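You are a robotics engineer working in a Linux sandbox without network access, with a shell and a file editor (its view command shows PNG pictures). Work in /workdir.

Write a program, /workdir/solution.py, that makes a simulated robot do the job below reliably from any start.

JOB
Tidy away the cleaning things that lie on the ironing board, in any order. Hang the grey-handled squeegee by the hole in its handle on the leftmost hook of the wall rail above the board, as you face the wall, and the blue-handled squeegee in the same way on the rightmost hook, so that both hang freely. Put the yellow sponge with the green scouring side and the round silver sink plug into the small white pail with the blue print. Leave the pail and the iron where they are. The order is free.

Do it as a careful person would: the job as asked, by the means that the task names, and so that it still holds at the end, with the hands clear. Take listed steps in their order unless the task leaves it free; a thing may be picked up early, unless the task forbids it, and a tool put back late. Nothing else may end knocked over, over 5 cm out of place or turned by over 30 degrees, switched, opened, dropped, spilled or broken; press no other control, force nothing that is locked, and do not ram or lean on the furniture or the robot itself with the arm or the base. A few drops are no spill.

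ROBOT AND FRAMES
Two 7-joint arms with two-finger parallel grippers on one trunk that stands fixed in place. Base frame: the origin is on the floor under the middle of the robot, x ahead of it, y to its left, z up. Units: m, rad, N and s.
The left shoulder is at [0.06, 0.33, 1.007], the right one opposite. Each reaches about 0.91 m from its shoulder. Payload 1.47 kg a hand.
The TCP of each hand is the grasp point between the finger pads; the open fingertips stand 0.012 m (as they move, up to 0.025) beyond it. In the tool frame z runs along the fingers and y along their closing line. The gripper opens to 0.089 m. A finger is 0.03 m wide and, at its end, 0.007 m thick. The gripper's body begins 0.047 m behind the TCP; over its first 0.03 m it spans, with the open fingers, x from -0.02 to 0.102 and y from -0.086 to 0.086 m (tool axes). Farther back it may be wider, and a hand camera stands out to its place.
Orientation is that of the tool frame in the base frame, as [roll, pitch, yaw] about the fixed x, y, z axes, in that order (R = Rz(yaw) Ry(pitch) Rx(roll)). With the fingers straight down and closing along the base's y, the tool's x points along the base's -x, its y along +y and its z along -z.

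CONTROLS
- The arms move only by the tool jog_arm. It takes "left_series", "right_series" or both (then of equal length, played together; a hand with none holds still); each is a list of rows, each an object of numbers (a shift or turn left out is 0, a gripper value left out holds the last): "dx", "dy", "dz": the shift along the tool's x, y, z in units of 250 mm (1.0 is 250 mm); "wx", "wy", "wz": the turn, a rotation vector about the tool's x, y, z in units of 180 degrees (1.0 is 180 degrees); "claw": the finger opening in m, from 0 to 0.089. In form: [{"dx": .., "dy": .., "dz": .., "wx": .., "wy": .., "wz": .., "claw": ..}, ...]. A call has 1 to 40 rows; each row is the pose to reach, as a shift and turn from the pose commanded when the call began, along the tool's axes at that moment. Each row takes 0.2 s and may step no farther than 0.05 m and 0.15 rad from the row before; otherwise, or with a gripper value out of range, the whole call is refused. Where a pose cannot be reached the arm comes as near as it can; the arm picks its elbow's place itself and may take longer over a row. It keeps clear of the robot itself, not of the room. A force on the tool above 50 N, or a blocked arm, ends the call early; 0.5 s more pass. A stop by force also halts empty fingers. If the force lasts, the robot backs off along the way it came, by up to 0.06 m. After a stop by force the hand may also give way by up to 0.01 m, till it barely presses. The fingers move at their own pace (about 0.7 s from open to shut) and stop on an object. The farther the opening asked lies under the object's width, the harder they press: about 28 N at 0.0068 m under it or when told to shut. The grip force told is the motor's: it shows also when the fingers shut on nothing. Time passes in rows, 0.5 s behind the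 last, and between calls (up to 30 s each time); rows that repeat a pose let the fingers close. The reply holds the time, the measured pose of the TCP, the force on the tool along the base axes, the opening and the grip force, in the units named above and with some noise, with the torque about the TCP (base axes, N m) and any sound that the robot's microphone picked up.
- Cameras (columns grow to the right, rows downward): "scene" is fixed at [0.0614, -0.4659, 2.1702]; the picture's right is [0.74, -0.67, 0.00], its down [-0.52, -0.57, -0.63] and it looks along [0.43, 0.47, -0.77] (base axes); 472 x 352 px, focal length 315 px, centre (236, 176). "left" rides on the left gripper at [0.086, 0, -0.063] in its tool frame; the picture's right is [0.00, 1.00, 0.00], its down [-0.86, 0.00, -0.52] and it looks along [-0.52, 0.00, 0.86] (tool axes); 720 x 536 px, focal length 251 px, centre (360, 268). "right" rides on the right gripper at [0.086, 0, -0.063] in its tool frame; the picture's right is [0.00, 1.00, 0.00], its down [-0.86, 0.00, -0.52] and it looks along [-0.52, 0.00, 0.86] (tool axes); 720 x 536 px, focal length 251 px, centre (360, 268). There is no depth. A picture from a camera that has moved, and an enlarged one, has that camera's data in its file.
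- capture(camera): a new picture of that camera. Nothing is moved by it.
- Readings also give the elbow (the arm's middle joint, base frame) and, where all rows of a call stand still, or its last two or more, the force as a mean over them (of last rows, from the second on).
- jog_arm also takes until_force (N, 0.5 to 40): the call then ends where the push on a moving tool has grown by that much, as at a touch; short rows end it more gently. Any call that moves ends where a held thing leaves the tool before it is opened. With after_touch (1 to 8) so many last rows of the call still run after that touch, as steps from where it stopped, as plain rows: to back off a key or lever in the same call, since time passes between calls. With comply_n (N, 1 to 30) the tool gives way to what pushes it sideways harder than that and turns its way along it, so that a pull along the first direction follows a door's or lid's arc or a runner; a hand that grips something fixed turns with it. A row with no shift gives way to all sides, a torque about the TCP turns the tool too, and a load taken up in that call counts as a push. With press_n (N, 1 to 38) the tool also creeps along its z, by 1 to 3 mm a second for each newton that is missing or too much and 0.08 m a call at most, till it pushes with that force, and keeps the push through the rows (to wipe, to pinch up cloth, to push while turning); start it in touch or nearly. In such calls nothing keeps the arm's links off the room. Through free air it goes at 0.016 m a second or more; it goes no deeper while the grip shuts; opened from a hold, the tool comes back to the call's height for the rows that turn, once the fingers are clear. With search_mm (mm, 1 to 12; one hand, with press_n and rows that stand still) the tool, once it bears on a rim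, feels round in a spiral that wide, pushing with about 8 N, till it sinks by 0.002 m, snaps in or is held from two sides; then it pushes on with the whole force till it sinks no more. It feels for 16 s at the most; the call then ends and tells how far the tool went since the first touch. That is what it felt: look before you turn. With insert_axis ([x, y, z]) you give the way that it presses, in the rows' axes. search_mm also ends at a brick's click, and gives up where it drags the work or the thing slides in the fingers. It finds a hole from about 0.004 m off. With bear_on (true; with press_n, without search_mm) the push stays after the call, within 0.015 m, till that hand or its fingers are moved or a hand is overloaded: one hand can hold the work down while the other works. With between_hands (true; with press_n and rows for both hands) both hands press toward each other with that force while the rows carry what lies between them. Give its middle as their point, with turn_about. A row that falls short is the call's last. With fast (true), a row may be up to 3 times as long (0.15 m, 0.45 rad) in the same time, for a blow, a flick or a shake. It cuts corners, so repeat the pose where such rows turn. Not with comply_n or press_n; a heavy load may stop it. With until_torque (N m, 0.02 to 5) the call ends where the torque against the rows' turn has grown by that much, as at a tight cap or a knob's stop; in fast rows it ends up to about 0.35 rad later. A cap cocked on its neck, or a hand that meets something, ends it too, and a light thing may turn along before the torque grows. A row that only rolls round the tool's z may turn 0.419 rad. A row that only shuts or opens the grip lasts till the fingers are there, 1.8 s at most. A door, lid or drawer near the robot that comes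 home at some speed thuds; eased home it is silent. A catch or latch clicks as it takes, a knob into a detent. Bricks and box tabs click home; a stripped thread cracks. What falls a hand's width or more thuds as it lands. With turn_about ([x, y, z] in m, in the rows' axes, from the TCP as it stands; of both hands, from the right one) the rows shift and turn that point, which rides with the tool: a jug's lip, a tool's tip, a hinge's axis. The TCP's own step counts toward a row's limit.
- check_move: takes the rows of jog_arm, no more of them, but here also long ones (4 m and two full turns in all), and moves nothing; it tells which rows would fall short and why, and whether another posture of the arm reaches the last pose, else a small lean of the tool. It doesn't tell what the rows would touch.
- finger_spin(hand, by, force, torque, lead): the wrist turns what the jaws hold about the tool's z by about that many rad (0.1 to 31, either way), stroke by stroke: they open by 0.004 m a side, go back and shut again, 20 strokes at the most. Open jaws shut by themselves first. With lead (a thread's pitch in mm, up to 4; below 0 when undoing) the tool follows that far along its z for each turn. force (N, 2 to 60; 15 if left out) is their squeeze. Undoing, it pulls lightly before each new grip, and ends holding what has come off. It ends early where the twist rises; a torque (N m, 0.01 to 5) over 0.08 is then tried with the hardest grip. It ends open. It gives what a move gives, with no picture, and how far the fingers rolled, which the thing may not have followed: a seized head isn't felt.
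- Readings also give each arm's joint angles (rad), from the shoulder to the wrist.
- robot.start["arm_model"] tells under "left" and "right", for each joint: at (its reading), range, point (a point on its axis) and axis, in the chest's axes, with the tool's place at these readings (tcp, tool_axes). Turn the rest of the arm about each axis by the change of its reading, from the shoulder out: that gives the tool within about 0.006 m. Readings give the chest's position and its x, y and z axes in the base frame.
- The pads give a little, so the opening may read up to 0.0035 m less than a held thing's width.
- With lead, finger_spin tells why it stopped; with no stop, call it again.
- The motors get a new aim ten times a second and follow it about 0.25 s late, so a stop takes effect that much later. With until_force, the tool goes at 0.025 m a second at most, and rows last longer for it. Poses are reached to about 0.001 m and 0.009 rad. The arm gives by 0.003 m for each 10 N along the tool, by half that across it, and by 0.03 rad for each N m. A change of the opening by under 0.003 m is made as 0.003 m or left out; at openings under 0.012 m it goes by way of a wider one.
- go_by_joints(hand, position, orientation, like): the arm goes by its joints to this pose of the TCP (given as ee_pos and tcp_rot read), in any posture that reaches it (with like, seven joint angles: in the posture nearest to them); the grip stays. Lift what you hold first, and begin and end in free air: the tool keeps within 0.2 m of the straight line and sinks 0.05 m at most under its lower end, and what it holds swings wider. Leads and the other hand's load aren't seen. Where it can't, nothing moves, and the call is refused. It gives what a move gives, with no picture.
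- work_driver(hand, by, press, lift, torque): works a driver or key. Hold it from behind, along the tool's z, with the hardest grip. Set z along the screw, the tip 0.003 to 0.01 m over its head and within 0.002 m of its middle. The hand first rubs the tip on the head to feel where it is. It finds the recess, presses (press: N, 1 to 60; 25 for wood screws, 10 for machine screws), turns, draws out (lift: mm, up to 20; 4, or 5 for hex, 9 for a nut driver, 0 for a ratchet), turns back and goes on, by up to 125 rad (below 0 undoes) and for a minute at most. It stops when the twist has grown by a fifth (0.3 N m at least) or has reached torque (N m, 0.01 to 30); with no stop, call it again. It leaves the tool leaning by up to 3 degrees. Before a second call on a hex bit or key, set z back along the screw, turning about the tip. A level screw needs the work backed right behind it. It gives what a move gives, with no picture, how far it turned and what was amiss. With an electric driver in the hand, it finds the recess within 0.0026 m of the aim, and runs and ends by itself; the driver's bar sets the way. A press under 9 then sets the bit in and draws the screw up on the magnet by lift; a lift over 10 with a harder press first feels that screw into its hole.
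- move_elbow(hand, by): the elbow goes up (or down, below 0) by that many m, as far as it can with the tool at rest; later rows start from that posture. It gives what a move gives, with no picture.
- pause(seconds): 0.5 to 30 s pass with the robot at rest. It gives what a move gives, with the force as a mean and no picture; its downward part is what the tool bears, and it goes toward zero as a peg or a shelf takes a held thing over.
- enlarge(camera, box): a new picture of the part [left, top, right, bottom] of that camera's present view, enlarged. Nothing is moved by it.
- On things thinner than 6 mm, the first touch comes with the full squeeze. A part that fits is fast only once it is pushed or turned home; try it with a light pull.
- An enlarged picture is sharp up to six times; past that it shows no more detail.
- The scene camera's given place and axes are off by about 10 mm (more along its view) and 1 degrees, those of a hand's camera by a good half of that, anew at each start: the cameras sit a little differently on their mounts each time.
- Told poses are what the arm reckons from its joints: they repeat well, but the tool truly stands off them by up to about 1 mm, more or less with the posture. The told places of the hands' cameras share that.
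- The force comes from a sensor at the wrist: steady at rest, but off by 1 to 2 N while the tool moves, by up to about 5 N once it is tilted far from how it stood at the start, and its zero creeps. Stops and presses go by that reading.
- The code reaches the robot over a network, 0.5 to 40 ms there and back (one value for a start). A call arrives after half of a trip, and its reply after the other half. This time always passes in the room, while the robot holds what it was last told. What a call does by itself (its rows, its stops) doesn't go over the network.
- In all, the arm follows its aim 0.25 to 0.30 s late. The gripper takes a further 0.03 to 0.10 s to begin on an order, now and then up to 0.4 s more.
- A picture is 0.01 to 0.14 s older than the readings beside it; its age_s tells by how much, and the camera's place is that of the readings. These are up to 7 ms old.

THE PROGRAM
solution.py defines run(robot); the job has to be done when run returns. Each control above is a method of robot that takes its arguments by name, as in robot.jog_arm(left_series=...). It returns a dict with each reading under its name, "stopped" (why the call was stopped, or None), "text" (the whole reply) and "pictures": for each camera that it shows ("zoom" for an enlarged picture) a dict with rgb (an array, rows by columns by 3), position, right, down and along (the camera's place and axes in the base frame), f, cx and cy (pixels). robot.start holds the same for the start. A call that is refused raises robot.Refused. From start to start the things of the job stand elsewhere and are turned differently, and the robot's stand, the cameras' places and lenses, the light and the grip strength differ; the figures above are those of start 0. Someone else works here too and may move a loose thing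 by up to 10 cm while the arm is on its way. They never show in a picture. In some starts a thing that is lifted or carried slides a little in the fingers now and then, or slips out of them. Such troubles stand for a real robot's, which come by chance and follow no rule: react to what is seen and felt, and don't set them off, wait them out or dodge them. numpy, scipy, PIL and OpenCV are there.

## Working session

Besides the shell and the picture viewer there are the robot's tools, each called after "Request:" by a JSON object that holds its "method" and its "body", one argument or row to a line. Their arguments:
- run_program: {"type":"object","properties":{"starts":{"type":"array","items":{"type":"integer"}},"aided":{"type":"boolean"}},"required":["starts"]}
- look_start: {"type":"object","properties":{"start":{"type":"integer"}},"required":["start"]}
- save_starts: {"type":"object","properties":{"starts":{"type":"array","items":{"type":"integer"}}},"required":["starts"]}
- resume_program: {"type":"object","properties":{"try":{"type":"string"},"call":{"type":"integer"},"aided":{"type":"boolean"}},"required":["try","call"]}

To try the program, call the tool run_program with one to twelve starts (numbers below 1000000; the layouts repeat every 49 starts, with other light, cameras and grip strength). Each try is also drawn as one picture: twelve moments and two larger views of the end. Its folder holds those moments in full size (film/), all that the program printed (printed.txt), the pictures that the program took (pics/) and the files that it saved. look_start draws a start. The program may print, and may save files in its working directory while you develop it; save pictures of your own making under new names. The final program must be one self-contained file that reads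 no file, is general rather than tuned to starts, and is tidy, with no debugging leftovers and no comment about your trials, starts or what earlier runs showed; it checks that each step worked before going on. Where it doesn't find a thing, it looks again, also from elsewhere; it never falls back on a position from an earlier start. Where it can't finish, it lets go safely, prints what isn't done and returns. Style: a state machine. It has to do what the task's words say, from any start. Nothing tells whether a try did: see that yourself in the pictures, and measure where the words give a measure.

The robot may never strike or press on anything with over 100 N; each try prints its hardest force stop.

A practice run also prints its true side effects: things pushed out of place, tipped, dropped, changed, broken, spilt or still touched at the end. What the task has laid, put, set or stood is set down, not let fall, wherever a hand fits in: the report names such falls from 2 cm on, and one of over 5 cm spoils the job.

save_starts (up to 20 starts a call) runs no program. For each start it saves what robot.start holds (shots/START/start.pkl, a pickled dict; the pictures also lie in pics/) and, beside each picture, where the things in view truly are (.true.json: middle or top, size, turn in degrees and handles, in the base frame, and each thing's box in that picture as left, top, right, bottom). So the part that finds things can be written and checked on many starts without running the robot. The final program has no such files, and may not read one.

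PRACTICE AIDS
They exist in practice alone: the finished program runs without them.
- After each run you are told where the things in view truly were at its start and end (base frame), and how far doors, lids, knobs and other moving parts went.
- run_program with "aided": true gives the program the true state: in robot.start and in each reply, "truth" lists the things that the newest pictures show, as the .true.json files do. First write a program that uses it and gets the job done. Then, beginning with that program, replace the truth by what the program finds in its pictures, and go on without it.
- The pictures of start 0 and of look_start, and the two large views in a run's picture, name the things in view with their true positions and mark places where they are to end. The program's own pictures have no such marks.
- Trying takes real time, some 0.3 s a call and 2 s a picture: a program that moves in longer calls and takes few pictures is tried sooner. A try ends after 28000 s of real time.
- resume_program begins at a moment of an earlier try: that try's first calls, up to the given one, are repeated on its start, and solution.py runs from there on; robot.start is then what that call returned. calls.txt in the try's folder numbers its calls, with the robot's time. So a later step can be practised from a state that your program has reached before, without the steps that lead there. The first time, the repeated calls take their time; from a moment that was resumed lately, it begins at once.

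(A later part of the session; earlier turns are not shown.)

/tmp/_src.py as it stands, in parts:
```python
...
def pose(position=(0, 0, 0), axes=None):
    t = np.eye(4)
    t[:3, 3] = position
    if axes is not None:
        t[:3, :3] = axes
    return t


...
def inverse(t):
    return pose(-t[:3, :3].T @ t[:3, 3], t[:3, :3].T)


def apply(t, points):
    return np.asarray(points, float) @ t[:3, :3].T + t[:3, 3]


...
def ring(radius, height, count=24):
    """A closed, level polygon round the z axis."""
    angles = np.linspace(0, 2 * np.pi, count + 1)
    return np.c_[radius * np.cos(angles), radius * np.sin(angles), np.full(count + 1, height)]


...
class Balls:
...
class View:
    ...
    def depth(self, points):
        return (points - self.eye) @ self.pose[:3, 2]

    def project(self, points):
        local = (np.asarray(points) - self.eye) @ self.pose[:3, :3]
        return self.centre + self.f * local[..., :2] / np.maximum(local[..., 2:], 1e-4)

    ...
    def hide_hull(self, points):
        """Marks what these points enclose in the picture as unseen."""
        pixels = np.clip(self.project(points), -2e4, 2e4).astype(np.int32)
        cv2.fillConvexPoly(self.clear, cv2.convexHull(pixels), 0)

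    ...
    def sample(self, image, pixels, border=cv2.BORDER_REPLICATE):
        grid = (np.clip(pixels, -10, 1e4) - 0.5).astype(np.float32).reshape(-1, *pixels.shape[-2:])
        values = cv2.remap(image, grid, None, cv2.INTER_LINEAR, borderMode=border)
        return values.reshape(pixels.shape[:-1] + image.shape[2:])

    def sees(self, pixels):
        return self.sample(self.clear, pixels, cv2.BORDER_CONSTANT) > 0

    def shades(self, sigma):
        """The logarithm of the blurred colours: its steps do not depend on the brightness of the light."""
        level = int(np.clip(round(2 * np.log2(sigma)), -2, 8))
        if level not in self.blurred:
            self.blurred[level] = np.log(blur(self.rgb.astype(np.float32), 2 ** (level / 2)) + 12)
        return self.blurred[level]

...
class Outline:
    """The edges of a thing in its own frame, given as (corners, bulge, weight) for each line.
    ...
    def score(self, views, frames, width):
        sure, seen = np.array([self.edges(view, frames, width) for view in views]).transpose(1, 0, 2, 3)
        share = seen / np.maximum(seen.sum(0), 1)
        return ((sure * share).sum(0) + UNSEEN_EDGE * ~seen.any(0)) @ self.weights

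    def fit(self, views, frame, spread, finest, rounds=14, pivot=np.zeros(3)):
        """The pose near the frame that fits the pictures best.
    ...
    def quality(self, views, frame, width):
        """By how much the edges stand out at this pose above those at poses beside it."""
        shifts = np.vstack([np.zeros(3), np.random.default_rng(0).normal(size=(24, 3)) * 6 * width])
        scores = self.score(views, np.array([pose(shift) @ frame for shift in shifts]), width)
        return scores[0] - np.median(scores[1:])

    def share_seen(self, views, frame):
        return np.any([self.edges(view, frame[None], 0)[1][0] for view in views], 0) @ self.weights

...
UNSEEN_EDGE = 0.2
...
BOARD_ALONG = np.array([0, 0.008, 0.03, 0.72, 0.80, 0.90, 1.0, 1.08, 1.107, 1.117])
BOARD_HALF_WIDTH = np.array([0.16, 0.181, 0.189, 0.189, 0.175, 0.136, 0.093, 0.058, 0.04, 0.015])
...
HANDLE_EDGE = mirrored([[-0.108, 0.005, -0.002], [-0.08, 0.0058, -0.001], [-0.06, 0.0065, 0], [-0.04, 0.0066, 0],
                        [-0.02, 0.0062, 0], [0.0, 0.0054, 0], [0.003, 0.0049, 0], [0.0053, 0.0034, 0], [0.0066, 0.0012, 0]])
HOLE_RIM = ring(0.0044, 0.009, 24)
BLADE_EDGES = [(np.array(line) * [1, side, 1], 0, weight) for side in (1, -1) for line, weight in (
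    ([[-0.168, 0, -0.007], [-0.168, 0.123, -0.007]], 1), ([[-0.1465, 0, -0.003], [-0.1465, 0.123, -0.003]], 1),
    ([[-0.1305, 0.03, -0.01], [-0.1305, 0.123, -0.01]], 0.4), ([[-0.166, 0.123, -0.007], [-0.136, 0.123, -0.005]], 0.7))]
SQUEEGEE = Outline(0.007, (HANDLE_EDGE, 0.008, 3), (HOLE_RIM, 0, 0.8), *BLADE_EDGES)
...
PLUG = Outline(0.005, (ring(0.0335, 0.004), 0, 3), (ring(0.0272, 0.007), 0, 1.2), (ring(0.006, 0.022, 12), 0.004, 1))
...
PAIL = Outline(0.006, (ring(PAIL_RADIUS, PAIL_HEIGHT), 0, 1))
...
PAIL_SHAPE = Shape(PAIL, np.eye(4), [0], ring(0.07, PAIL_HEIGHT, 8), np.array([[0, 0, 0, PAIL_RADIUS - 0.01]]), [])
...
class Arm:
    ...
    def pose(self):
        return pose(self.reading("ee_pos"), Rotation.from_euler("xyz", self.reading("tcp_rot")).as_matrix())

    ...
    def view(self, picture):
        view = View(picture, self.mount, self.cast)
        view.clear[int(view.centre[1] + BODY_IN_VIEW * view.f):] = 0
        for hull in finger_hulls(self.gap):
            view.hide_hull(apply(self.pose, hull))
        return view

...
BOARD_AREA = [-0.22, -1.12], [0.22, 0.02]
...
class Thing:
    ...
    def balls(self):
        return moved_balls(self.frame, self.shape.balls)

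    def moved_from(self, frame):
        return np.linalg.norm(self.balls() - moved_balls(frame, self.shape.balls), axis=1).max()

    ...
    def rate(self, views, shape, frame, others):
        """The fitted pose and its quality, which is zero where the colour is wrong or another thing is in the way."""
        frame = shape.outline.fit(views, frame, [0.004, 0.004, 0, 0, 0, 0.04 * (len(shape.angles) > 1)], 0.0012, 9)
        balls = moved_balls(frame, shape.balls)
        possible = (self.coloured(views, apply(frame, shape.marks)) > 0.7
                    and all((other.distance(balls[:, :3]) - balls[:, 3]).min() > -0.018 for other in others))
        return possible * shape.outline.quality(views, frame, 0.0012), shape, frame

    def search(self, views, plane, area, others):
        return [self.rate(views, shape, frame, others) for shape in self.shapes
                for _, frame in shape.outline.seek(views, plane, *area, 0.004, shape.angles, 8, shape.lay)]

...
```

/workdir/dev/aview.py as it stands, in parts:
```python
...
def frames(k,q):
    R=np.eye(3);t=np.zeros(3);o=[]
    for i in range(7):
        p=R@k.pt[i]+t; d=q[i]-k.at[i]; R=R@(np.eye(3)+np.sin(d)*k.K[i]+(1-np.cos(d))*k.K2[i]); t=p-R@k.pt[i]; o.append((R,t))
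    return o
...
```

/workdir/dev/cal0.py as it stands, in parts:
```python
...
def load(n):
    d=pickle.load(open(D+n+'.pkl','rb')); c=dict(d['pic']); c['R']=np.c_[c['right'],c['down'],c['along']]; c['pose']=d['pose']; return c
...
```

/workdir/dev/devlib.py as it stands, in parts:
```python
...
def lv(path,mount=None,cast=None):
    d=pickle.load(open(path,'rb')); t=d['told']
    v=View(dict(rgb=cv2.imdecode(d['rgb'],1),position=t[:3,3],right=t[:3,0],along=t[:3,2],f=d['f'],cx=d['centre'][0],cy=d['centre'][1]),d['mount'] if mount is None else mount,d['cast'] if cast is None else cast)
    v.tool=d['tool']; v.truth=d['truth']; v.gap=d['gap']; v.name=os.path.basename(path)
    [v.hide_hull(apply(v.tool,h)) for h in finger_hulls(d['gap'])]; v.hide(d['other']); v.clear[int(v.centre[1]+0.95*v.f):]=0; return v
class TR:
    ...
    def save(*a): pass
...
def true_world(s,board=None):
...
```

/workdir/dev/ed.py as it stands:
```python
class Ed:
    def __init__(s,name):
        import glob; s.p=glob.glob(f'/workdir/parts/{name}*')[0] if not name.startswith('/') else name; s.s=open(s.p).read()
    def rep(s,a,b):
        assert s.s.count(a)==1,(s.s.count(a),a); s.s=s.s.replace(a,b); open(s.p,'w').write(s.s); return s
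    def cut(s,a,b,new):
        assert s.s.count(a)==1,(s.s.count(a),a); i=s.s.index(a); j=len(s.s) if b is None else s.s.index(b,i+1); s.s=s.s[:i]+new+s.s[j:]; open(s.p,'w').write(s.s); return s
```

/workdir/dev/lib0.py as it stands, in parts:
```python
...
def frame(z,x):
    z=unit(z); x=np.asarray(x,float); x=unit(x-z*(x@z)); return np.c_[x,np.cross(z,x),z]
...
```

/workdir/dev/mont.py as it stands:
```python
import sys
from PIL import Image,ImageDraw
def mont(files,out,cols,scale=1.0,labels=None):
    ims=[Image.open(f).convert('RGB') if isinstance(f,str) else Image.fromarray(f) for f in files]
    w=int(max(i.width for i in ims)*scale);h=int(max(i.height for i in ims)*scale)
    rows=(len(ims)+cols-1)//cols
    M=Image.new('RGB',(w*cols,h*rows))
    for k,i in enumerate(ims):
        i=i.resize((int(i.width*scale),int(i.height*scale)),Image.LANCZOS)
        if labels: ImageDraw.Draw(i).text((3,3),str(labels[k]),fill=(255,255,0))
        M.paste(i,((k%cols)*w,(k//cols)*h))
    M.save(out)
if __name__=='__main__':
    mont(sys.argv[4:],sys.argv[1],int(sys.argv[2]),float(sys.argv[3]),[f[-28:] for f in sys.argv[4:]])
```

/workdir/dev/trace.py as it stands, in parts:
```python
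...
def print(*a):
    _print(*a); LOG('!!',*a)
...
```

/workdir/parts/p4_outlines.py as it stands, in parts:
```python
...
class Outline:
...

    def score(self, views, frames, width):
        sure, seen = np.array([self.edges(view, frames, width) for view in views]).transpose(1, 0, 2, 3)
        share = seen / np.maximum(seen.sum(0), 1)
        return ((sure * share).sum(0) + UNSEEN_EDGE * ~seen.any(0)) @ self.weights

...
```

```bash
cd /workdir && for s in 144 107 121 131; do echo == $s; grep -v jog runs/031_start$s/log.txt | grep -v "pail\|blue\|found sponge\|found sink" | grep -B7 "not where it was" | cut -c1-100; done; echo; grep -h "found sink\|^> a.*plug\|!!\|plug in" runs/031_start120/log.txt runs/031_start124/log.txt; grep -B8 "moved at the grey" runs/031_start120/log.txt runs/031_start132/log.txt -h | grep "grey\|view"
```

```text
== 144
    view 28
  # sponge share 0.6525
> choose t=228 call 138
> approach t=228 call 138 grey squeegee left lean 66 cost 2.8 
> align t=248 call 147
    view 29
    found grey squeegee q0.09 [0.367 0.272] -170 searched
!! align: the grey squeegee is not where it was
== 107
    view 63
  # hangs [ -0.7   0.9   0.6 -22.7  16.3  11.4] 0.27
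> choose t=419 call 308
> approach t=419 call 308 grey squeegee left lean 18 cost 5.4 shift
> align t=437 call 314
    view 64
    found grey squeegee q0.17 [0.4072 0.2311] -60 searched
!! align: the grey squeegee is not where it was
== 121
> choose t=266 call 145
> approach t=266 call 145 grey squeegee left lean 66 cost 2.4 
> align t=277 call 150
    view 34
    found grey squeegee q0.36 [ 0.5067 -0.0626] 0 
    view 35
    found grey squeegee q0.16 [ 0.5062 -0.0628] 0 searched
!! align: the grey squeegee is not where it was
--
> choose t=311 call 168
> approach t=311 call 168 grey squeegee left lean 66 cost 2.4 
> align t=330 call 177
    view 40
    found grey squeegee q0.36 [ 0.5066 -0.0628] 0 
    view 41
    found grey squeegee q0.17 [ 0.5063 -0.0627] 0 searched
!! align: the grey squeegee is not where it was
== 131
> choose t=432 call 236
> approach t=432 call 236 grey squeegee left lean 66 cost 1.9 
> align t=436 call 238
    view 55
    found grey squeegee q0.25 [0.4875 0.4175] 60 
    view 56
    found grey squeegee q0.15 [0.4878 0.4173] 64 
!! align: the grey squeegee is not where it was
--
> choose t=470 call 260
> approach t=470 call 260 grey squeegee left lean 60 cost 2.3 
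> align t=491 call 271
    view 61
    found grey squeegee q0.33 [0.4877 0.4174] 60 
    view 62
    found grey squeegee q0.16 [0.4927 0.4169] 60 
!! align: the grey squeegee is not where it was
--
> choose t=535 call 302
> approach t=535 call 302 grey squeegee left lean 66 cost 2.3 
> align t=556 call 314
    view 67
    found grey squeegee q0.25 [0.4879 0.4163] 60 
    view 68
    found grey squeegee q0.13 [0.4939 0.4177] 60 
!! align: the grey squeegee is not where it was

    found sink plug q0.14 [ 0.2633 -0.083 ] -0 searched
  # plug in pail [0.04 0.02 0.02 0.06 0.04 0.05 0.03 0.01]
    found sink plug q0.00 [0.3804 0.2442] -0 searched
    found sink plug q0.14 [ 0.5156 -0.02  ] -0 searched
    found sink plug q0.18 [ 0.2625 -0.0811] -0 searched
> approach t=183 call 112 sink plug right lean 18 cost 0.2 
    found sink plug q0.18 [ 0.2626 -0.0825] -0 searched
    found sink plug q0.15 [ 0.2628 -0.0828] -0 searched
    found sink plug q0.17 [ 0.262  -0.0826] -0 searched
  # plug in pail [0.36 0.07 0.05 0.   0.05 0.   0.08 0.  ]
!! something has moved at the grey squeegee
!! all is tidied away
    found sink plug q0.22 [ 0.2933 -0.0006] 0 searched
> approach t=103 call 67 sink plug right lean 18 cost 0.5 
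    found sink plug q0.18 [ 0.1518 -0.2549] 0 searched
!! something has moved at the sink plug
> approach t=117 call 74 sink plug left lean 18 cost 1.3 
    found sink plug q0.26 [0.2928 0.0005] 0 searched
!! something has moved at the sink plug
> approach t=137 call 81 sink plug left lean 18 cost 0.5 
    found sink plug q0.29 [ 0.2927 -0.0008] 0 
    found sink plug q0.30 [ 0.2927 -0.0008] 0 
    found sink plug q0.15 [ 0.2646 -0.0968] 0 searched
!! something has moved at the sink plug
> approach t=164 call 91 sink plug left lean 18 cost 0.3 
    found sink plug q0.27 [ 0.2656 -0.0966] 0 
    found sink plug q0.27 [ 0.266  -0.0962] 0 
    found sink plug q0.25 [ 0.2661 -0.0975] 0 
  # plug in pail [0.31 0.05 0.07 0.06 0.05 0.05 0.06 0.04]
!! all is tidied away
    view 30
    found grey squeegee q0.31 [0.3663 0.4203] 129 searched
!! something has moved at the grey squeegee
    found grey squeegee q0.35 [0.2435 0.1874] -153 
    view 66
    found grey squeegee q0.19 [0.2999 0.1173] -154 searched
!! something has moved at the grey squeegee
```

```bash
cd /workdir && cat > dev/vr.py <<'E'
from devlib import *
# vr.py cols scale run:n ...
ims=[];L=[]
for a in sys.argv[3:]:
    r,n=a.split(':'); f=glob.glob(f'runs/*start{r}/v{int(n):03d}*')[-1]; v=lv(f); im=v.rgb.copy(); im[v.clear==0]=im[v.clear==0]//4*3+np.array([40,0,0],np.uint8)
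    ims.append(im); L.append(r+' '+v.name)
mont(ims,'view/a.png',int(sys.argv[1]),float(sys.argv[2]),L)
E
grep -B4 "found sink" runs/031_start120/log.txt | grep view | tr '\n' ' '; grep -B4 "found sink" runs/031_start124/log.txt | grep view| tr '\n' ' '; python3 dev/vr.py 3 0.62 144:29 107:64 121:35 131:56 131:68 124:17 120:15 120:16 120:26
```

```text
    view 25     view 26     view 27 
```

View /workdir/view/a.png

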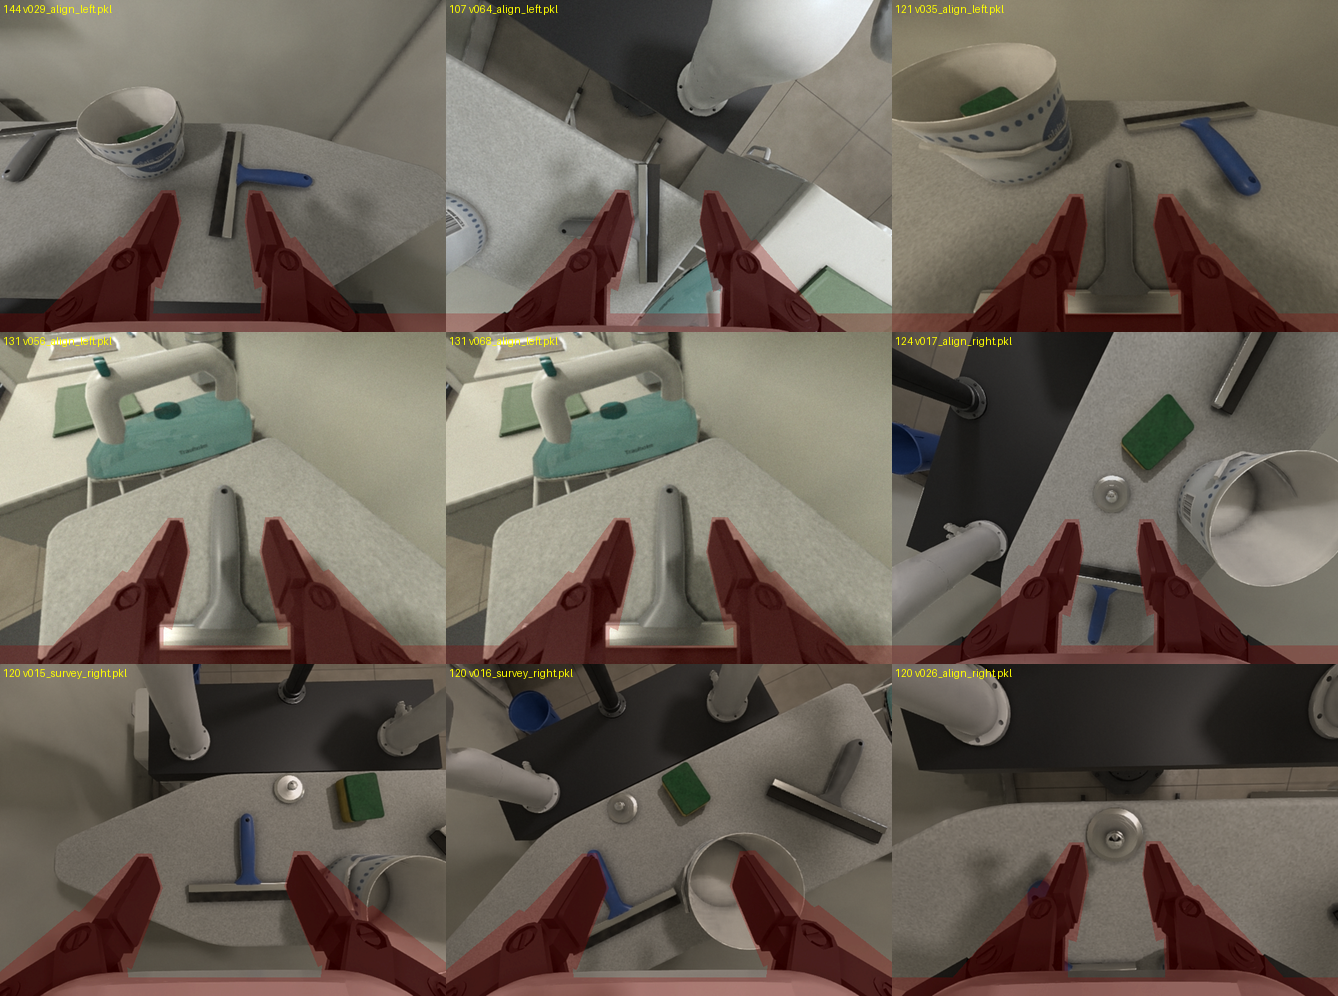

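```bash
cd /workdir && for s in 144 107 120; do echo == $s; awk '/view/{v=$2} /found grey/{print v,$0}' runs/031_start$s/log.txt | head -12 | sed 's/ *found grey squeegee//'; done; cat dev/t_plug2.py | head -30
```

```text
== 144
16 q0.35 [0.3672 0.2917] -169 searched
17 q0.18 [ 0.1507 -0.1807] 0 searched
18 q0.18 [ 0.323  -0.1319] 2 searched
19 q0.23 [ 0.324  -0.1294] 1 
22 q0.00 [ 0.3241 -0.1294] 1 
23 q0.00 [ 0.3241 -0.1294] 1 
24 q0.00 [ 0.3241 -0.1294] 1 
29 q0.09 [0.367 0.272] -170 searched
33 q0.22 [0.367  0.2912] -169 searched
34 q0.35 [0.3673 0.2907] -169 
35 q0.33 [0.3671 0.2906] -169 
36 q0.19 [0.3664 0.2918] -169 searched
== 107
16 q0.27 [0.4325 0.2456] -60 searched
17 q0.29 [0.4301 0.249 ] -59 
18 q0.00 [0.4236 0.2432] -57 
19 q0.00 [0.4302 0.249 ] -59 
22 q0.27 [0.4327 0.2455] -59 
23 q0.18 [0.4327 0.2452] -60 
24 q0.10 [0.4289 0.2344] -60 
30 q0.28 [0.4325 0.2452] -60 
31 q0.22 [0.4333 0.2479] -58 
32 q0.21 [0.294  0.3035] -94 searched
33 q0.20 [0.307  0.3858] 32 searched
38 q0.00 [0.307  0.3859] 32 
== 120
16 q0.29 [0.3656 0.4177] 129 searched
18 q0.35 [0.366  0.4185] 129 
19 q0.19 [0.3546 0.4085] 130 searched
20 q0.00 [0.3549 0.4071] 129 
25 q0.27 [0.352  0.0609] 0 searched
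26 q0.23 [0.3541 0.0579] -0 
27 q0.15 [0.2085 0.0447] 89 searched
30 q0.31 [0.3663 0.4203] 129 searched
31 q0.00 [0.3663 0.4204] 129 
32 q0.00 [0.3663 0.4204] 129 
33 q0.00 [0.3663 0.4204] 129 
55 q0.34 [0.3646 0.4177] 129 
from devlib import *
exec(open('dev/t_plug.py').read().split('for name,o in')[0].split('\n',1)[1])
def fit2(self, views, frame, spread, finest, rounds=14, k=0.4):
        random = np.random.default_rng(0)
        spread = np.asarray(spread, float)
        widths = np.geomspace(max(k * spread[:3].max(), finest), finest, rounds - 4)
        mean, cover = np.zeros(6), np.eye(6)
        W=0.8**np.arange(18); W/=W.sum()
        for width in np.r_[widths, [finest] * 4]:
            trials = mean + random.normal(size=(180, 6)) @ np.linalg.cholesky(cover + 1e-9 * np.eye(6)).T
            trials[0] = mean
            scores = self.score(views, frame @ twist(trials * spread), width) - 0.002 * (trials ** 2).sum(1)
            best = trials[np.argsort(-scores)[:18]]
            mean, cover = W@best, 0.25 * cover + 0.9 * np.cov(best.T)
        return frame @ twist(mean * spread)
for name,o in list(cands.items())[:4]:
    out=[]
    for s,V in sets:
        w=true_world(s); T=w.plug.frame
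        R=[]
        for _,f in o.seek(V,w.board,*BOARD_AREA,0.004,[0],8):
            f=fit2(o,V,f,[0.004,0.004,0,0,0,0],0.0012,9,0.3); R.append((np.linalg.norm((f-T)[:2,3]),o.quality(V,f,0.0012)))
        good=max([r for r in R if r[0]<0.01],key=lambda r:r[1],default=(0.099,0)); bad=max([r[1] for r in R if r[0]>0.01])
        out.append((good[0]*1e3,good[1],bad))
    out=np.array(out); print(name,'\n err',out[:,0].round(1),'\n q',out[:,1].round(2),'\n bad',out[:,2].round(2),'\n margin',(out[:,1]-out[:,2]).min().round(3),(out[:,1]-out[:,2]).mean().round(3))
```

```bash
cd /workdir && cat > dev/bench.py <<'E'
from devlib import *
def cases(pattern=('03[0-9]',)):
    """(run, views, world, names of things that still lie at their true start place)"""
    for r in sorted(sum((glob.glob(f'runs/{p}_start*') for p in pattern),[])):
        s=int(r.split('start')[1]); log=open(r+'/log.txt').read().split('\n')
        if s==139: continue
        w=true_world(s%49); fresh={t.name for t in w.things}|{'pail'}; cur=None; buf=[]; st=None
        z=[l for l in log if '# calibration' in l][-1].split(']')[0].split()[-1]; w.board[2,3]=float(z)/1e3
        for t in w.things+[w.pail]: t.frame[2,3]+=w.board[2,3]-0.879
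        for l in log:
            if l.startswith('>'):
                st=l.split()[1]; buf=[]
                if st=='approach': cur=[t.name for t in w.things if t.name in l][0]
                if st=='grasp': fresh.discard(cur)
            if l.strip().startswith('view'): buf.append(int(l.split()[1]))
            if 'found pail' in l and st in('survey','align') and buf and len(fresh)>1:
                yield s,buf,st,cur,[lv(glob.glob(f'{r}/v{n:03d}*')[0]) for n in buf],w,set(fresh); buf=[]
def hide_pail(V,w):
    for v in V: v.hide_hull(apply(w.pail.frame,np.vstack([PAIL.points,PAIL_SHAPE.marks*[1,1,0]])))
def on_board(w,f):
    x,y,_=apply(inverse(w.board),f); return min(np.interp(-y,BOARD_ALONG,BOARD_HALF_WIDTH)-abs(x),-y)
E
cat > dev/b_sq.py <<'E'
from bench import *
H=Outline(0.007,(HANDLE_EDGE,0.008,3),(HOLE_RIM,0,0.8)); B=Outline(0.007,*BLADE_EDGES); R=[]
for s,ns,st,cur,V,w,fresh in cases():
    th=w.things[2]
    if th.name not in fresh: continue
    hide_pail(V,w)
    def rec(kind,q,f): R.append((kind,s,ns[-1],q,SQUEEGEE.share_seen(V,f),H.quality(V,f,.0012),H.share_seen(V,f),B.quality(V,f,.0012),B.share_seen(V,f),th.moved_from(f),on_board(w,apply(f,-0.1*X)),cur==th.name and st=='align'))
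    q,_,f=th.rate(V,th.shape,th.frame,[]); rec(0,q,f)
    for q,_,f in th.search(V,w.board,BOARD_AREA,[]): rec(1 if th.moved_from(f)<0.02 else 2,q,f)
R=np.array(R,float); np.save('/tmp/sq.npy',R); np.set_printoptions(precision=2,threshold=9999)
F=R[(R[:,0]==2)&(R[:,3]>0.15)]; print(len(R[R[:,0]==0]),'false\n',F[np.argsort(-F[:,3])][:25,1:])
T=R[(R[:,0]==0)&(R[:,4]>0.4)]; print(len(T),'true\n',T[np.argsort(T[:,3])][:32,1:])
E
time python3 dev/b_sq.py
```

```text
173 false
 [[143.    22.     0.28   1.     0.09   1.     0.38   1.     0.03   0.15   0.  ]
 [ 30.    51.     0.28   0.93   0.12   0.81   0.38   1.     0.03   0.08   1.  ]
 [124.    27.     0.27   1.     0.09   1.     0.37   1.     0.04   0.15   0.  ]
 [144.    29.     0.27   1.     0.17   1.     0.39   1.     0.6    0.15   1.  ]
 [124.    27.     0.27   1.     0.02   1.     0.43   1.     0.31   0.12   0.  ]
 [120.    25.     0.27   1.     0.03   1.     0.41   1.     0.54   0.03   0.  ]
 [144.    29.     0.27   0.96   0.05   0.9    0.43   1.     0.61   0.18   1.  ]
 [ 30.    50.     0.26   1.     0.15   1.     0.36   1.     0.03   0.08   1.  ]
 [120.    25.     0.26   1.     0.01   1.     0.41   1.     0.51   0.03   0.  ]
 [  6.    18.     0.26   0.82   0.05   0.53   0.38   1.     0.55   0.13   0.  ]
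 [ 18.    36.     0.25   0.89   0.08   0.71   0.35   1.     0.03   0.17   1.  ]
 [132.    64.     0.25   1.     0.04   1.     0.38   1.     0.04   0.16   1.  ]
 [132.    65.     0.25   0.93   0.09   0.81   0.36   1.     0.03   0.13   1.  ]
 [ 18.    36.     0.25   0.86   0.11   0.64   0.37   1.     0.04   0.11   1.  ]
 [132.    64.     0.25   1.     0.01   1.     0.38   1.     0.03   0.13   1.  ]
 [143.    22.     0.25   1.     0.01   1.     0.39   1.     0.02   0.16   0.  ]
 [132.    17.     0.25   0.98   0.06   1.     0.33   0.96   0.58   0.17   0.  ]
 [132.    65.     0.24   0.91   0.04   0.76   0.38   1.     0.04   0.16   1.  ]
 [ 30.    51.     0.24   0.93   0.09   0.78   0.35   1.     0.03   0.06   1.  ]
 [107.    17.     0.24   1.     0.14   1.     0.32   1.     0.58   0.07   0.  ]
 [ 19.    17.     0.24   0.97   0.12   0.98   0.33   0.97   0.67   0.14   0.  ]
 [ 30.    17.     0.24   1.     0.18   1.     0.3    1.     0.67   0.18   0.  ]
 [132.    17.     0.24   1.     0.05   1.     0.34   1.     0.52   0.17   0.  ]
 [124.    16.     0.23   1.     0.04   1.     0.36   1.     0.03   0.14   0.  ]
 [120.    16.     0.23   1.     0.04   1.     0.33   1.     0.64   0.16   0.  ]]
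95 true
 [[ 19.    24.     0.     0.65   0.04   0.19   0.3    0.93   0.     0.14   0.  ]
 [107.    64.     0.     0.82   0.16   0.52   0.31   1.     0.     0.11   1.  ]
 [  6.    21.     0.     0.53   0.03   0.05   0.26   0.82   0.01   0.18   0.  ]
 [107.    32.     0.     0.5    0.15   0.43   0.17   0.55   0.01   0.11   0.  ]
 [107.    33.     0.     0.42   0.09   0.23   0.11   0.54   0.01   0.11   0.  ]
 [  6.    22.     0.     0.48   0.04   0.07   0.29   0.72   0.01   0.18   0.  ]
 [120.    19.     0.     0.56   0.04   0.24   0.27   0.75   0.01   0.17   0.  ]
 [120.    25.     0.     0.67   0.03   0.12   0.27   1.     0.01   0.17   0.  ]
 [124.    29.     0.     0.49   0.26   0.64   0.14   0.41   0.01   0.14   0.  ]
 [131.    17.     0.     0.46   0.09   0.42   0.11   0.48   0.01   0.16   0.  ]
 [131.    31.     0.     0.48   0.1    0.53   0.1    0.45   0.     0.16   0.  ]
 [144.    17.     0.     0.47   0.11   0.59   0.18   0.4    0.     0.08   0.  ]
 [143.    24.     0.     0.41   0.04   0.17   0.29   0.56   0.01   0.16   0.  ]
 [141.    38.     0.     0.42   0.     0.     0.17   0.68   0.     0.15   0.  ]
 [141.    29.     0.     0.49   0.01   0.02   0.28   0.77   0.01   0.14   0.  ]
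 [132.    67.     0.     0.61   0.01   0.47   0.06   0.69   0.01   0.14   1.  ]
 [132.    68.     0.03   0.61   0.01   0.95   0.02   0.39   0.01   0.14   1.  ]
 [132.    69.     0.03   0.54   0.     1.     0.06   0.26   0.     0.15   1.  ]
 [132.    66.     0.08   0.8    0.     1.     0.13   0.68   0.01   0.15   1.  ]
 [124.    36.     0.08   0.45   0.26   1.     0.01   0.12   0.     0.14   1.  ]
 [144.    36.     0.09   0.43   0.21   1.     0.02   0.08   0.01   0.09   1.  ]
 [143.    31.     0.1    0.48   0.2    1.     0.05   0.16   0.01   0.16   1.  ]
 [141.    47.     0.11   0.41   0.3    1.     0.01   0.04   0.     0.14   1.  ]
 [124.    35.     0.11   0.47   0.16   1.     0.07   0.14   0.01   0.14   1.  ]
 [141.    46.     0.13   0.49   0.22   1.     0.08   0.18   0.     0.14   1.  ]
 [ 19.    22.     0.13   0.58   0.16   0.55   0.13   0.59   0.     0.14   0.  ]
 [124.    34.     0.13   0.52   0.2    1.     0.09   0.23   0.     0.14   1.  ]
 [131.    45.     0.15   0.74   0.26   1.     0.06   0.58   0.     0.16   1.  ]
 [144.    35.     0.16   0.51   0.28   1.     0.1    0.21   0.     0.09   1.  ]
 [144.    29.     0.16   0.73   0.26   1.     0.11   0.56   0.01   0.09   1.  ]
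 [143.    30.     0.16   0.56   0.2    1.     0.13   0.29   0.     0.16   1.  ]
 [ 30.    27.     0.18   0.57   0.24   0.95   0.15   0.34   0.     0.07   0.  ]]
real	1m49.649s
user	1m48.233s
sys	0m1.516s
```

```bash
cd /workdir && cat > dev/b_plug.py <<'E'
from bench import *
R=[]
def qs(o,V,f,wd):
    sh=np.vstack([np.zeros(3),np.random.default_rng(0).normal(size=(24,3))*6*wd]); s=o.score(V,np.array([pose(x)@f for x in sh]),wd); return s[0],np.median(s[1:])
def sym(V,f):
    "share of the brightness variance that is explained by the radius"
    out=[];wt=[]
    rr=np.arange(0.012,0.046,0.0015); P=np.array([apply(f,ring(r,np.interp(r,[0.01,0.027,0.0335,0.036],[0.011,0.007,0.004,0.002]),36)) for r in rr])
    for v in V:
        px=v.project(P); ok=v.sees(px)
        if ok.mean()<0.7: continue
        g=v.sample(v.shades(0.7),px).mean(-1); g=np.diff(g,axis=0); m=ok[1:]&ok[:-1]; g=g*m
        out.append((g.sum(1)**2/np.maximum(m.sum(1),1)).sum()/(g**2).sum())
    return max(out,default=0)
for s,ns,st,cur,V,w,fresh in cases():
    th=w.plug; hide_pail(V,w)
    if th.name not in fresh and st!='survey' and ns[-1]%3: continue
    others=[Balls(t.balls()) for t in w.things[1:] if t.name in fresh]
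    def rec(kind,q,f): R.append((kind,s,ns[-1],q,PLUG.share_seen(V,f),on_board(w,f[:3,3]),st=='survey',*qs(PLUG,V,f,.0012),*qs(PLUG,V,f,.0018),*qs(PLUG,V,f,.0008),sym(V,f),max(PLUG.quality([v],PLUG.fit([v],f,[.0015,.0015,0,0,0,0],.0012,6),.0012) for v in V)))
    if th.name in fresh and not(s==124 and ns[-1]>20):
        q,_,f=th.rate(V,th.shape,th.frame,[]); rec(0,q,f)
    for q,_,f in th.search(V,w.board,BOARD_AREA,others):
        if q>0.05 and not (s==124 and th.name in fresh and ns[-1]>20): rec(1 if th.moved_from(f)<0.02 and th.name in fresh else 2,q,f)
R=np.array(R,float); np.save('/tmp/pl.npy',R); np.set_printoptions(precision=2,threshold=9999)
F=R[(R[:,0]==2)&(R[:,5]>0.0)]; print(len(R[R[:,0]==0]),'false\n',F[np.argsort(-F[:,3])][:16,1:]); print(F[:,-2:].max(0))
T=R[(R[:,0]==0)&(R[:,4]>0.4)]; print(len(T),'true\n',T[np.argsort(T[:,3])][:16,1:])
E
time python3 dev/b_plug.py
```

```text
52 false
 [[141.    24.     0.32   1.     0.08   0.     0.66   0.34   0.67   0.36   0.64   0.34   0.69   0.32]
 [124.    20.     0.3    1.     0.12   0.     0.7    0.4    0.71   0.39   0.67   0.39   0.56   0.3 ]
 [124.    19.     0.29   1.     0.12   0.     0.64   0.35   0.64   0.36   0.63   0.36   0.51   0.29]
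 [124.    18.     0.27   1.     0.12   0.     0.66   0.39   0.66   0.43   0.65   0.43   0.36   0.27]
 [ 19.    16.     0.26   1.     0.04   1.     0.62   0.36   0.64   0.38   0.6    0.39   0.56   0.29]
 [141.    23.     0.25   1.     0.08   1.     0.61   0.36   0.61   0.37   0.6    0.37   0.54   0.28]
 [121.    16.     0.24   1.     0.06   1.     0.6    0.36   0.61   0.38   0.59   0.38   0.62   0.29]
 [ 30.    17.     0.23   1.     0.07   0.     0.6    0.37   0.59   0.4    0.6    0.37   0.29   0.23]
 [ 30.    18.     0.23   1.     0.07   0.     0.63   0.4    0.63   0.41   0.61   0.39   0.38   0.23]
 [107.    16.     0.23   1.     0.06   1.     0.57   0.34   0.58   0.35   0.56   0.36   0.48   0.26]
 [ 30.    16.     0.23   1.     0.07   1.     0.58   0.35   0.59   0.37   0.57   0.36   0.54   0.27]
 [107.    18.     0.23   1.     0.06   0.     0.58   0.36   0.59   0.37   0.56   0.34   0.3    0.22]
 [ 19.    18.     0.23   1.     0.04   0.     0.64   0.42   0.65   0.44   0.6    0.39   0.23   0.22]
 [124.    16.     0.22   1.     0.12   1.     0.57   0.35   0.57   0.36   0.56   0.36   0.33   0.26]
 [141.    16.     0.22   1.     0.08   1.     0.58   0.36   0.59   0.37   0.56   0.37   0.44   0.25]
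 [  6.    16.     0.22   1.     0.07   1.     0.57   0.35   0.58   0.36   0.55   0.36   0.5    0.29]]
[0.69 0.32]
51 true
 [[143.    19.     0.11   0.74   0.04   0.     0.5    0.4    0.5    0.42   0.48   0.35   0.16   0.11]
 [132.    19.     0.12   0.71   0.07   0.     0.51   0.4    0.53   0.43   0.47   0.37   0.25   0.11]
 [120.    27.     0.13   0.73   0.04   0.     0.52   0.4    0.53   0.45   0.48   0.36   0.16   0.13]
 [120.    19.     0.13   0.49   0.04   0.     0.42   0.29   0.43   0.28   0.4    0.27   0.     0.13]
 [120.    16.     0.14   1.     0.05   1.     0.52   0.38   0.54   0.38   0.51   0.4    0.41   0.25]
 [143.    18.     0.15   1.     0.04   0.     0.53   0.39   0.52   0.42   0.52   0.35   0.11   0.15]
 [121.    19.     0.15   0.72   0.06   0.     0.52   0.37   0.53   0.42   0.49   0.34   0.27   0.15]
 [120.    26.     0.15   1.     0.05   0.     0.55   0.4    0.56   0.43   0.53   0.36   0.22   0.15]
 [144.    19.     0.16   0.74   0.08   0.     0.54   0.38   0.55   0.41   0.53   0.35   0.27   0.16]
 [124.    17.     0.16   1.     0.12   0.     0.49   0.32   0.51   0.33   0.47   0.31   0.19   0.16]
 [ 18.    17.     0.16   1.     0.04   0.     0.52   0.36   0.56   0.39   0.48   0.33   0.28   0.16]
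 [143.    17.     0.17   1.     0.04   0.     0.54   0.37   0.54   0.39   0.53   0.35   0.11   0.17]
 [121.    18.     0.17   1.     0.06   0.     0.56   0.39   0.57   0.4    0.53   0.34   0.21   0.17]
 [ 18.    18.     0.17   1.     0.04   0.     0.58   0.41   0.6    0.4    0.52   0.37   0.25   0.17]
 [107.    19.     0.17   0.74   0.06   0.     0.55   0.38   0.55   0.41   0.54   0.36   0.25   0.17]
 [ 19.    17.     0.18   1.     0.04   0.     0.57   0.39   0.59   0.43   0.54   0.38   0.18   0.17]]
real	0m53.612s
user	0m53.102s
sys	0m0.640s
```

```bash
cd /workdir && sed -i 's/th.moved_from(f)<0.02 and th.name in fresh else 2/np.linalg.norm((f-th.frame)[:2,3])<0.03 else 2/; s/s==124 and ns\[-1\]>20/s==124 and ns[-1]>20/; s/\[:16,1:\])$/[:6,1:])/' dev/b_plug.py && python3 dev/b_plug.py | head -19; cat > /tmp/t.py <<'E'
import sys; sys.path.insert(0,'dev')
from bench import *
ims=[];L=[]
for s,ns,st,cur,V,w,fresh in cases():
    if (s,ns[-1]) in [(143,17),(143,18),(120,26),(124,17),(18,17),(121,18),(19,17),(30,17)]:
        v=V[0]; f=w.plug.frame; c=v.project(apply(f,0.01*Z)); r=0.055*v.f/v.depth(f[:3,3]); k=150/r
        im=cv2.warpAffine(v.rgb,np.array([[k,0,150-k*(c[0]-.5)],[0,k,150-k*(c[1]-.5)]]),(300,300),flags=cv2.INTER_CUBIC)
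        q,_,f=w.plug.rate(V,w.plug.shape,f,[])
        for u in v.project(apply(f,PLUG.points))[::2]: cv2.circle(im,tuple(((u-c)*k+150).astype(int).tolist()),1,(255,0,0),-1)
        ims.append(im); L.append(f'{s} {ns[-1]} {q:.2f}')
mont(ims,'view/a.png',4,1,L)
E
python3 /tmp/t.py
```

```text
52 false
 [[  6.    27.     0.18   1.     0.04   0.     0.43   0.24   0.43   0.24   0.43   0.29   0.15   0.18]
 [144.    16.     0.18   1.     0.03   1.     0.44   0.26   0.48   0.24   0.41   0.27   0.21   0.17]
 [ 30.    27.     0.17   1.     0.03   0.     0.46   0.29   0.46   0.26   0.46   0.35   0.25   0.17]
 [131.    51.     0.17   1.     0.04   0.     0.4    0.24   0.42   0.24   0.35   0.23   0.16   0.17]
 [132.    63.     0.16   1.     0.03   1.     0.4    0.24   0.43   0.22   0.38   0.26   0.16   0.16]
 [131.    45.     0.16   1.     0.04   0.     0.39   0.24   0.41   0.26   0.36   0.26   0.11   0.15]
 [ 18.    36.     0.15   1.     0.04   0.     0.37   0.22   0.38   0.23   0.33   0.23   0.13   0.15]
 [124.    36.     0.15   1.     0.04   0.     0.4    0.25   0.35   0.24   0.37   0.24   0.13   0.15]
 [143.    18.     0.14   1.     0.     0.     0.44   0.3    0.47   0.31   0.37   0.3    0.11   0.14]
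 [ 19.    30.     0.14   1.     0.05   0.     0.37   0.23   0.38   0.24   0.34   0.21   0.17   0.14]
 [131.    99.     0.14   1.     0.05   0.     0.35   0.21   0.36   0.21   0.31   0.23   0.11   0.14]
 [121.    48.     0.14   1.     0.04   0.     0.33   0.19   0.35   0.2    0.28   0.21   0.18   0.14]
 [107.    69.     0.13   1.     0.04   0.     0.37   0.23   0.35   0.24   0.34   0.22   0.17   0.14]
 [  6.    27.     0.13   1.     0.01   0.     0.56   0.43   0.57   0.42   0.56   0.46   0.22   0.13]
 [120.    57.     0.13   0.9    0.03   0.     0.48   0.36   0.5    0.36   0.44   0.37   0.08   0.14]
 [124.    60.     0.13   1.     0.06   0.     0.27   0.14   0.28   0.14   0.25   0.16   0.13   0.12]]
[0.3  0.18]
51 true
```

View /workdir/view/a.png

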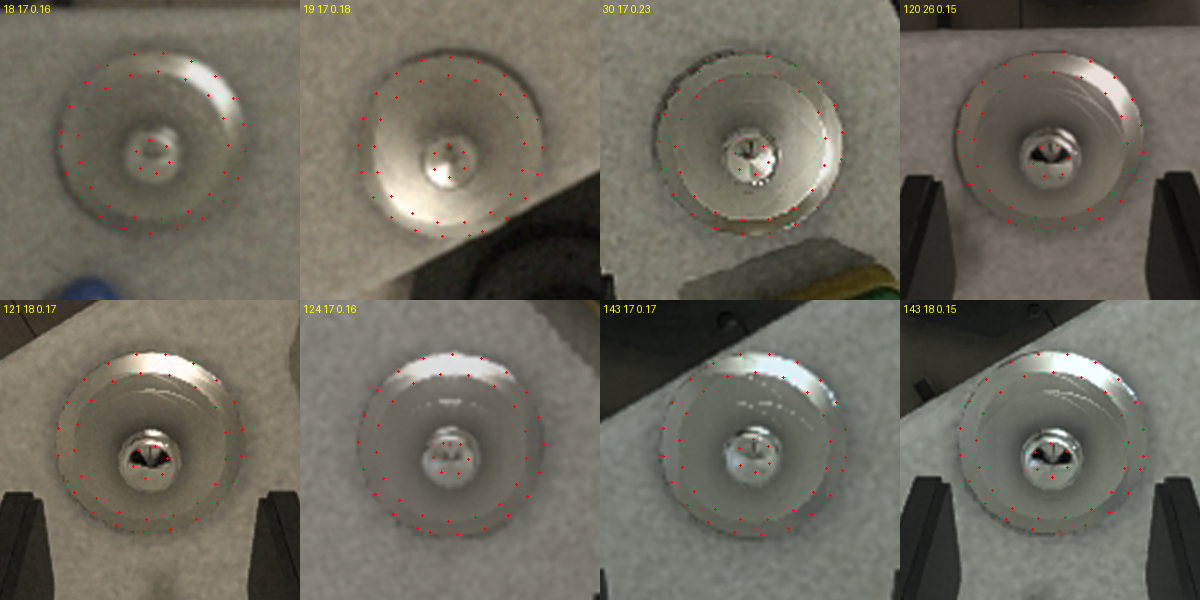

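```bash
cd /workdir && python3 - <<'E'
import re
s=open('dev/b_plug.py').read()
i=s.index("*qs(PLUG,V,f,.0018)"); j=s.index("\n",i)
s=s[:i]+"*qs(K,V,f,.0012),*qs(K,V,f,.002),*qs(K2,V,f,.0012),sym(V,f)))"+s[j:]
s=s.replace("R=[]\n","R=[]; K=Outline(0.003,(ring(0.006,0.022,12),0.004,1)); K2=Outline(0.003,(ring(0.006,0.019,12),0.0045,1))\n",1).replace("[:6,1:]","[:12,1:]")
s+="\nfor c in (7,9,11,13): print(c,'abs true',np.sort(T[T[:,4]>.65][:,c])[:4],'false',np.sort(F[F[:,3]>0.1][:,c])[-6:],'diff true',np.sort((T[:,c]-T[:,c+1])[T[:,4]>.65])[:4],np.sort((F[:,c]-F[:,c+1])[F[:,3]>0.1])[-6:])\n"
open('dev/b_plug.py','w').write(s)
E
python3 dev/b_plug.py
```

```text
52 false
 [[  6.    27.     0.18   1.     0.04   0.     0.43   0.24   0.42   0.22   0.41   0.3    0.2    0.23   0.15]
 [144.    16.     0.18   1.     0.03   1.     0.44   0.26   0.43   0.19   0.47   0.18   0.35   0.23   0.21]
 [ 30.    27.     0.17   1.     0.03   0.     0.46   0.29   0.42   0.25   0.43   0.19   0.17   0.25   0.25]
 [131.    51.     0.17   1.     0.04   0.     0.4    0.24   0.4    0.25   0.39   0.3    0.34   0.27   0.16]
 [132.    63.     0.16   1.     0.03   1.     0.4    0.24   0.44   0.21   0.42   0.19   0.35   0.26   0.16]
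 [131.    45.     0.16   1.     0.04   0.     0.39   0.24   0.24   0.22   0.32   0.23   0.36   0.23   0.11]
 [ 18.    36.     0.15   1.     0.04   0.     0.37   0.22   0.43   0.22   0.44   0.23   0.32   0.25   0.13]
 [124.    36.     0.15   1.     0.04   0.     0.4    0.25   0.16   0.22   0.13   0.26   0.22   0.24   0.13]
 [143.    18.     0.14   1.     0.     0.     0.44   0.3    0.3    0.33   0.32   0.3    0.29   0.31   0.11]
 [ 19.    30.     0.14   1.     0.05   0.     0.37   0.23   0.17   0.21   0.19   0.24   0.14   0.2    0.17]
 [131.    99.     0.14   1.     0.05   0.     0.35   0.21   0.37   0.14   0.4    0.15   0.12   0.16   0.11]
 [121.    48.     0.14   1.     0.04   0.     0.33   0.19   0.29   0.14   0.36   0.17   0.16   0.15   0.18]
 [107.    69.     0.13   1.     0.04   0.     0.37   0.23   0.18   0.2    0.22   0.22   0.23   0.21   0.17]
 [  6.    27.     0.13   1.     0.01   0.     0.56   0.43   0.53   0.39   0.53   0.42   0.51   0.48   0.22]
 [120.    57.     0.13   0.9    0.03   0.     0.48   0.36   0.36   0.22   0.33   0.2    0.43   0.36   0.08]
 [124.    60.     0.13   1.     0.06   0.     0.27   0.14   0.2    0.08   0.25   0.12   0.14   0.14   0.13]]
[0.51 0.3 ]
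51 true
 [[143.    19.     0.11   0.74   0.04   0.     0.5    0.4    0.74   0.52   0.8    0.53   0.67   0.52   0.16]
 [132.    19.     0.12   0.71   0.07   0.     0.51   0.4    0.74   0.52   0.79   0.51   0.73   0.51   0.25]
 [120.    27.     0.13   0.73   0.04   0.     0.52   0.4    0.76   0.52   0.76   0.5    0.61   0.52   0.16]
 [120.    19.     0.13   0.49   0.04   0.     0.42   0.29   0.44   0.3    0.48   0.3    0.4    0.3    0.  ]
 [120.    16.     0.14   1.     0.05   1.     0.52   0.38   0.59   0.38   0.62   0.42   0.57   0.37   0.41]
 [143.    18.     0.15   1.     0.04   0.     0.53   0.39   0.75   0.47   0.8    0.44   0.75   0.46   0.11]
 [121.    19.     0.15   0.72   0.06   0.     0.52   0.37   0.79   0.51   0.8    0.52   0.79   0.56   0.27]
 [120.    26.     0.15   1.     0.05   0.     0.55   0.4    0.69   0.48   0.71   0.43   0.72   0.5    0.22]
 [144.    19.     0.16   0.74   0.08   0.     0.54   0.38   0.78   0.52   0.79   0.5    0.8    0.56   0.27]
 [124.    17.     0.16   1.     0.12   0.     0.49   0.32   0.72   0.41   0.77   0.34   0.72   0.4    0.19]
 [ 18.    17.     0.16   1.     0.04   0.     0.52   0.36   0.7    0.39   0.76   0.36   0.69   0.38   0.28]
 [143.    17.     0.17   1.     0.04   0.     0.54   0.37   0.72   0.41   0.77   0.38   0.71   0.44   0.11]]
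7 abs true [0.48 0.49 0.5  0.51] false [0.48 0.48 0.48 0.54 0.56 0.59] diff true [0.11 0.12 0.13 0.14] [0.16 0.16 0.17 0.17 0.18 0.18]
9 abs true [0.55 0.55 0.58 0.58] false [0.51 0.52 0.53 0.55 0.55 0.64] diff true [0.08 0.15 0.16 0.18] [0.2  0.2  0.23 0.23 0.23 0.24]
11 abs true [0.54 0.57 0.59 0.6 ] false [0.5  0.53 0.55 0.55 0.64 0.65] diff true [0.11 0.11 0.12 0.15] [0.21 0.21 0.23 0.23 0.25 0.3 ]
13 abs true [0.41 0.5  0.51 0.51] false [0.42 0.42 0.43 0.5  0.51 0.53] diff true [-0.    0.09  0.1   0.11] [0.09 0.11 0.12 0.13 0.16 0.16]
```

```bash
cd /workdir && cat > /tmp/e.py <<'E'
import sys; sys.path.insert(0,'dev')
from ed import Ed
Ed('p4').rep('''        share = seen / np.maximum(seen.sum(0), 1)
        return ((sure * share).sum(0) + UNSEEN_EDGE''','''        share = seen * np.array([np.linalg.norm(view.eye - frames[0, :3, 3]) ** -4 for view in views])[:, None, None]
        return ((sure * share).sum(0) / (share.sum(0) + 1e-9) + UNSEEN_EDGE''').rep('''    def score(self, views, frames, width):
''','''    def score(self, views, frames, width):
        """How well each pose fits; the nearer a view, the more it counts."""
''')
s=open('dev/b_sq.py').read().replace("B.quality(V,f,.0012),B.share_seen(V,f)","H.score(V,f[None],.0012)[0],st=='survey'")
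s=s[:s.index("F=R[")]+'''
F=R[(R[:,0]==2)&(R[:,3]>0.15)]; print('false\\n',F[np.argsort(-F[:,7])][:14,1:])
T=R[(R[:,0]==0)&(R[:,6]>0.8)&(R[:,1]!=132)]; print(len(T),'true\\n',T[np.argsort(T[:,7])][:8,1:]); print(T[T[:,8]==1][:,[3,5,7]].T)
'''
open('dev/b_sq.py','w').write(s)
E
python3 /tmp/e.py; export OMP_NUM_THREADS=1; (python3 dev/b_plug.py > /tmp/pl.txt &) ; python3 dev/b_sq.py; python3 - <<'E'
import numpy as np
np.set_printoptions(precision=2,suppress=True,linewidth=200)
R=np.load('/tmp/pl.npy'); T=R[(R[:,0]==0)&(R[:,6]==1)]; print(T[:,[3,9]].T)
F=R[(R[:,0]==2)&(R[:,5]>0.0)]; m=np.minimum(F[:,3],F[:,9]-0.42); print(np.sort(m)[-10:],np.sort(m[F[:,6]==1])[-5:])
E
```

```text
false
 [[132.    45.     0.16   1.     0.35   1.     0.76   0.     0.67  -0.     0.  ]
 [132.    31.     0.17   1.     0.36   1.     0.74   0.     0.67  -0.     0.  ]
 [143.    19.     0.2    0.92   0.47   1.     0.73   0.     0.48  -0.01   0.  ]
 [144.    35.     0.17   1.     0.4    1.     0.7    0.     0.52   0.01   1.  ]
 [121.    29.     0.2    0.94   0.41   1.     0.68   0.     0.27  -0.     1.  ]
 [  6.    27.     0.19   1.     0.24   1.     0.67   0.     0.3    0.06   0.  ]
 [  6.    18.     0.15   0.73   0.19   1.     0.66   0.     0.7    0.04   0.  ]
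 [144.    35.     0.16   1.     0.42   1.     0.65   0.     0.52   0.01   1.  ]
 [143.    24.     0.19   0.64   0.44   0.95   0.65   0.     0.34   0.     0.  ]
 [120.    20.     0.15   0.57   0.38   0.86   0.64   0.     0.46   0.     0.  ]
 [121.    18.     0.18   0.87   0.37   1.     0.64   0.     0.5   -0.01   0.  ]
 [107.    33.     0.15   0.98   0.18   1.     0.62   0.     0.32  -0.01   0.  ]
 [  6.    52.     0.18   0.84   0.23   1.     0.61   0.     0.29   0.08   1.  ]
 [143.    19.     0.16   0.8    0.3    1.     0.6    0.     0.46  -0.01   0.  ]]
67 true
 [[107.    22.     0.25   0.94   0.1    1.     0.47   0.     0.     0.11   0.  ]
 [  6.    16.     0.25   1.     0.11   1.     0.49   1.     0.     0.18   0.  ]
 [121.    16.     0.26   1.     0.16   1.     0.51   1.     0.     0.14   0.  ]
 [ 18.    28.     0.3    1.     0.14   1.     0.51   1.     0.     0.14   0.  ]
 [120.    16.     0.31   1.     0.18   1.     0.52   1.     0.     0.17   0.  ]
 [107.    30.     0.3    1.     0.16   1.     0.52   1.     0.     0.11   0.  ]
 [  6.    52.     0.27   1.     0.12   1.     0.52   0.     0.     0.18   1.  ]
 [131.    23.     0.25   1.     0.12   1.     0.52   1.     0.     0.17   0.  ]]
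[[0.33 0.3  0.33 0.34 0.25 0.31 0.3  0.27 0.31 0.26 0.34 0.27 0.25 0.27 0.28 0.29 0.37 0.37 0.36 0.23]
 [0.19 0.14 0.18 0.17 0.11 0.19 0.16 0.18 0.18 0.16 0.17 0.11 0.12 0.13 0.19 0.19 0.27 0.16 0.22 0.16]
 [0.55 0.51 0.54 0.53 0.49 0.55 0.52 0.53 0.52 0.51 0.55 0.52 0.52 0.53 0.55 0.56 0.64 0.56 0.59 0.55]]
[[0.2  0.25 0.23 0.22 0.21 0.18 0.25 0.2  0.21 0.21 0.21 0.26 0.23]
 [0.57 0.65 0.64 0.63 0.58 0.63 0.66 0.6  0.66 0.64 0.58 0.67 0.69]]
[0.09 0.09 0.09 0.09 0.1  0.1  0.1  0.11 0.11 0.11] [0.05 0.09 0.09 0.1  0.11]
```

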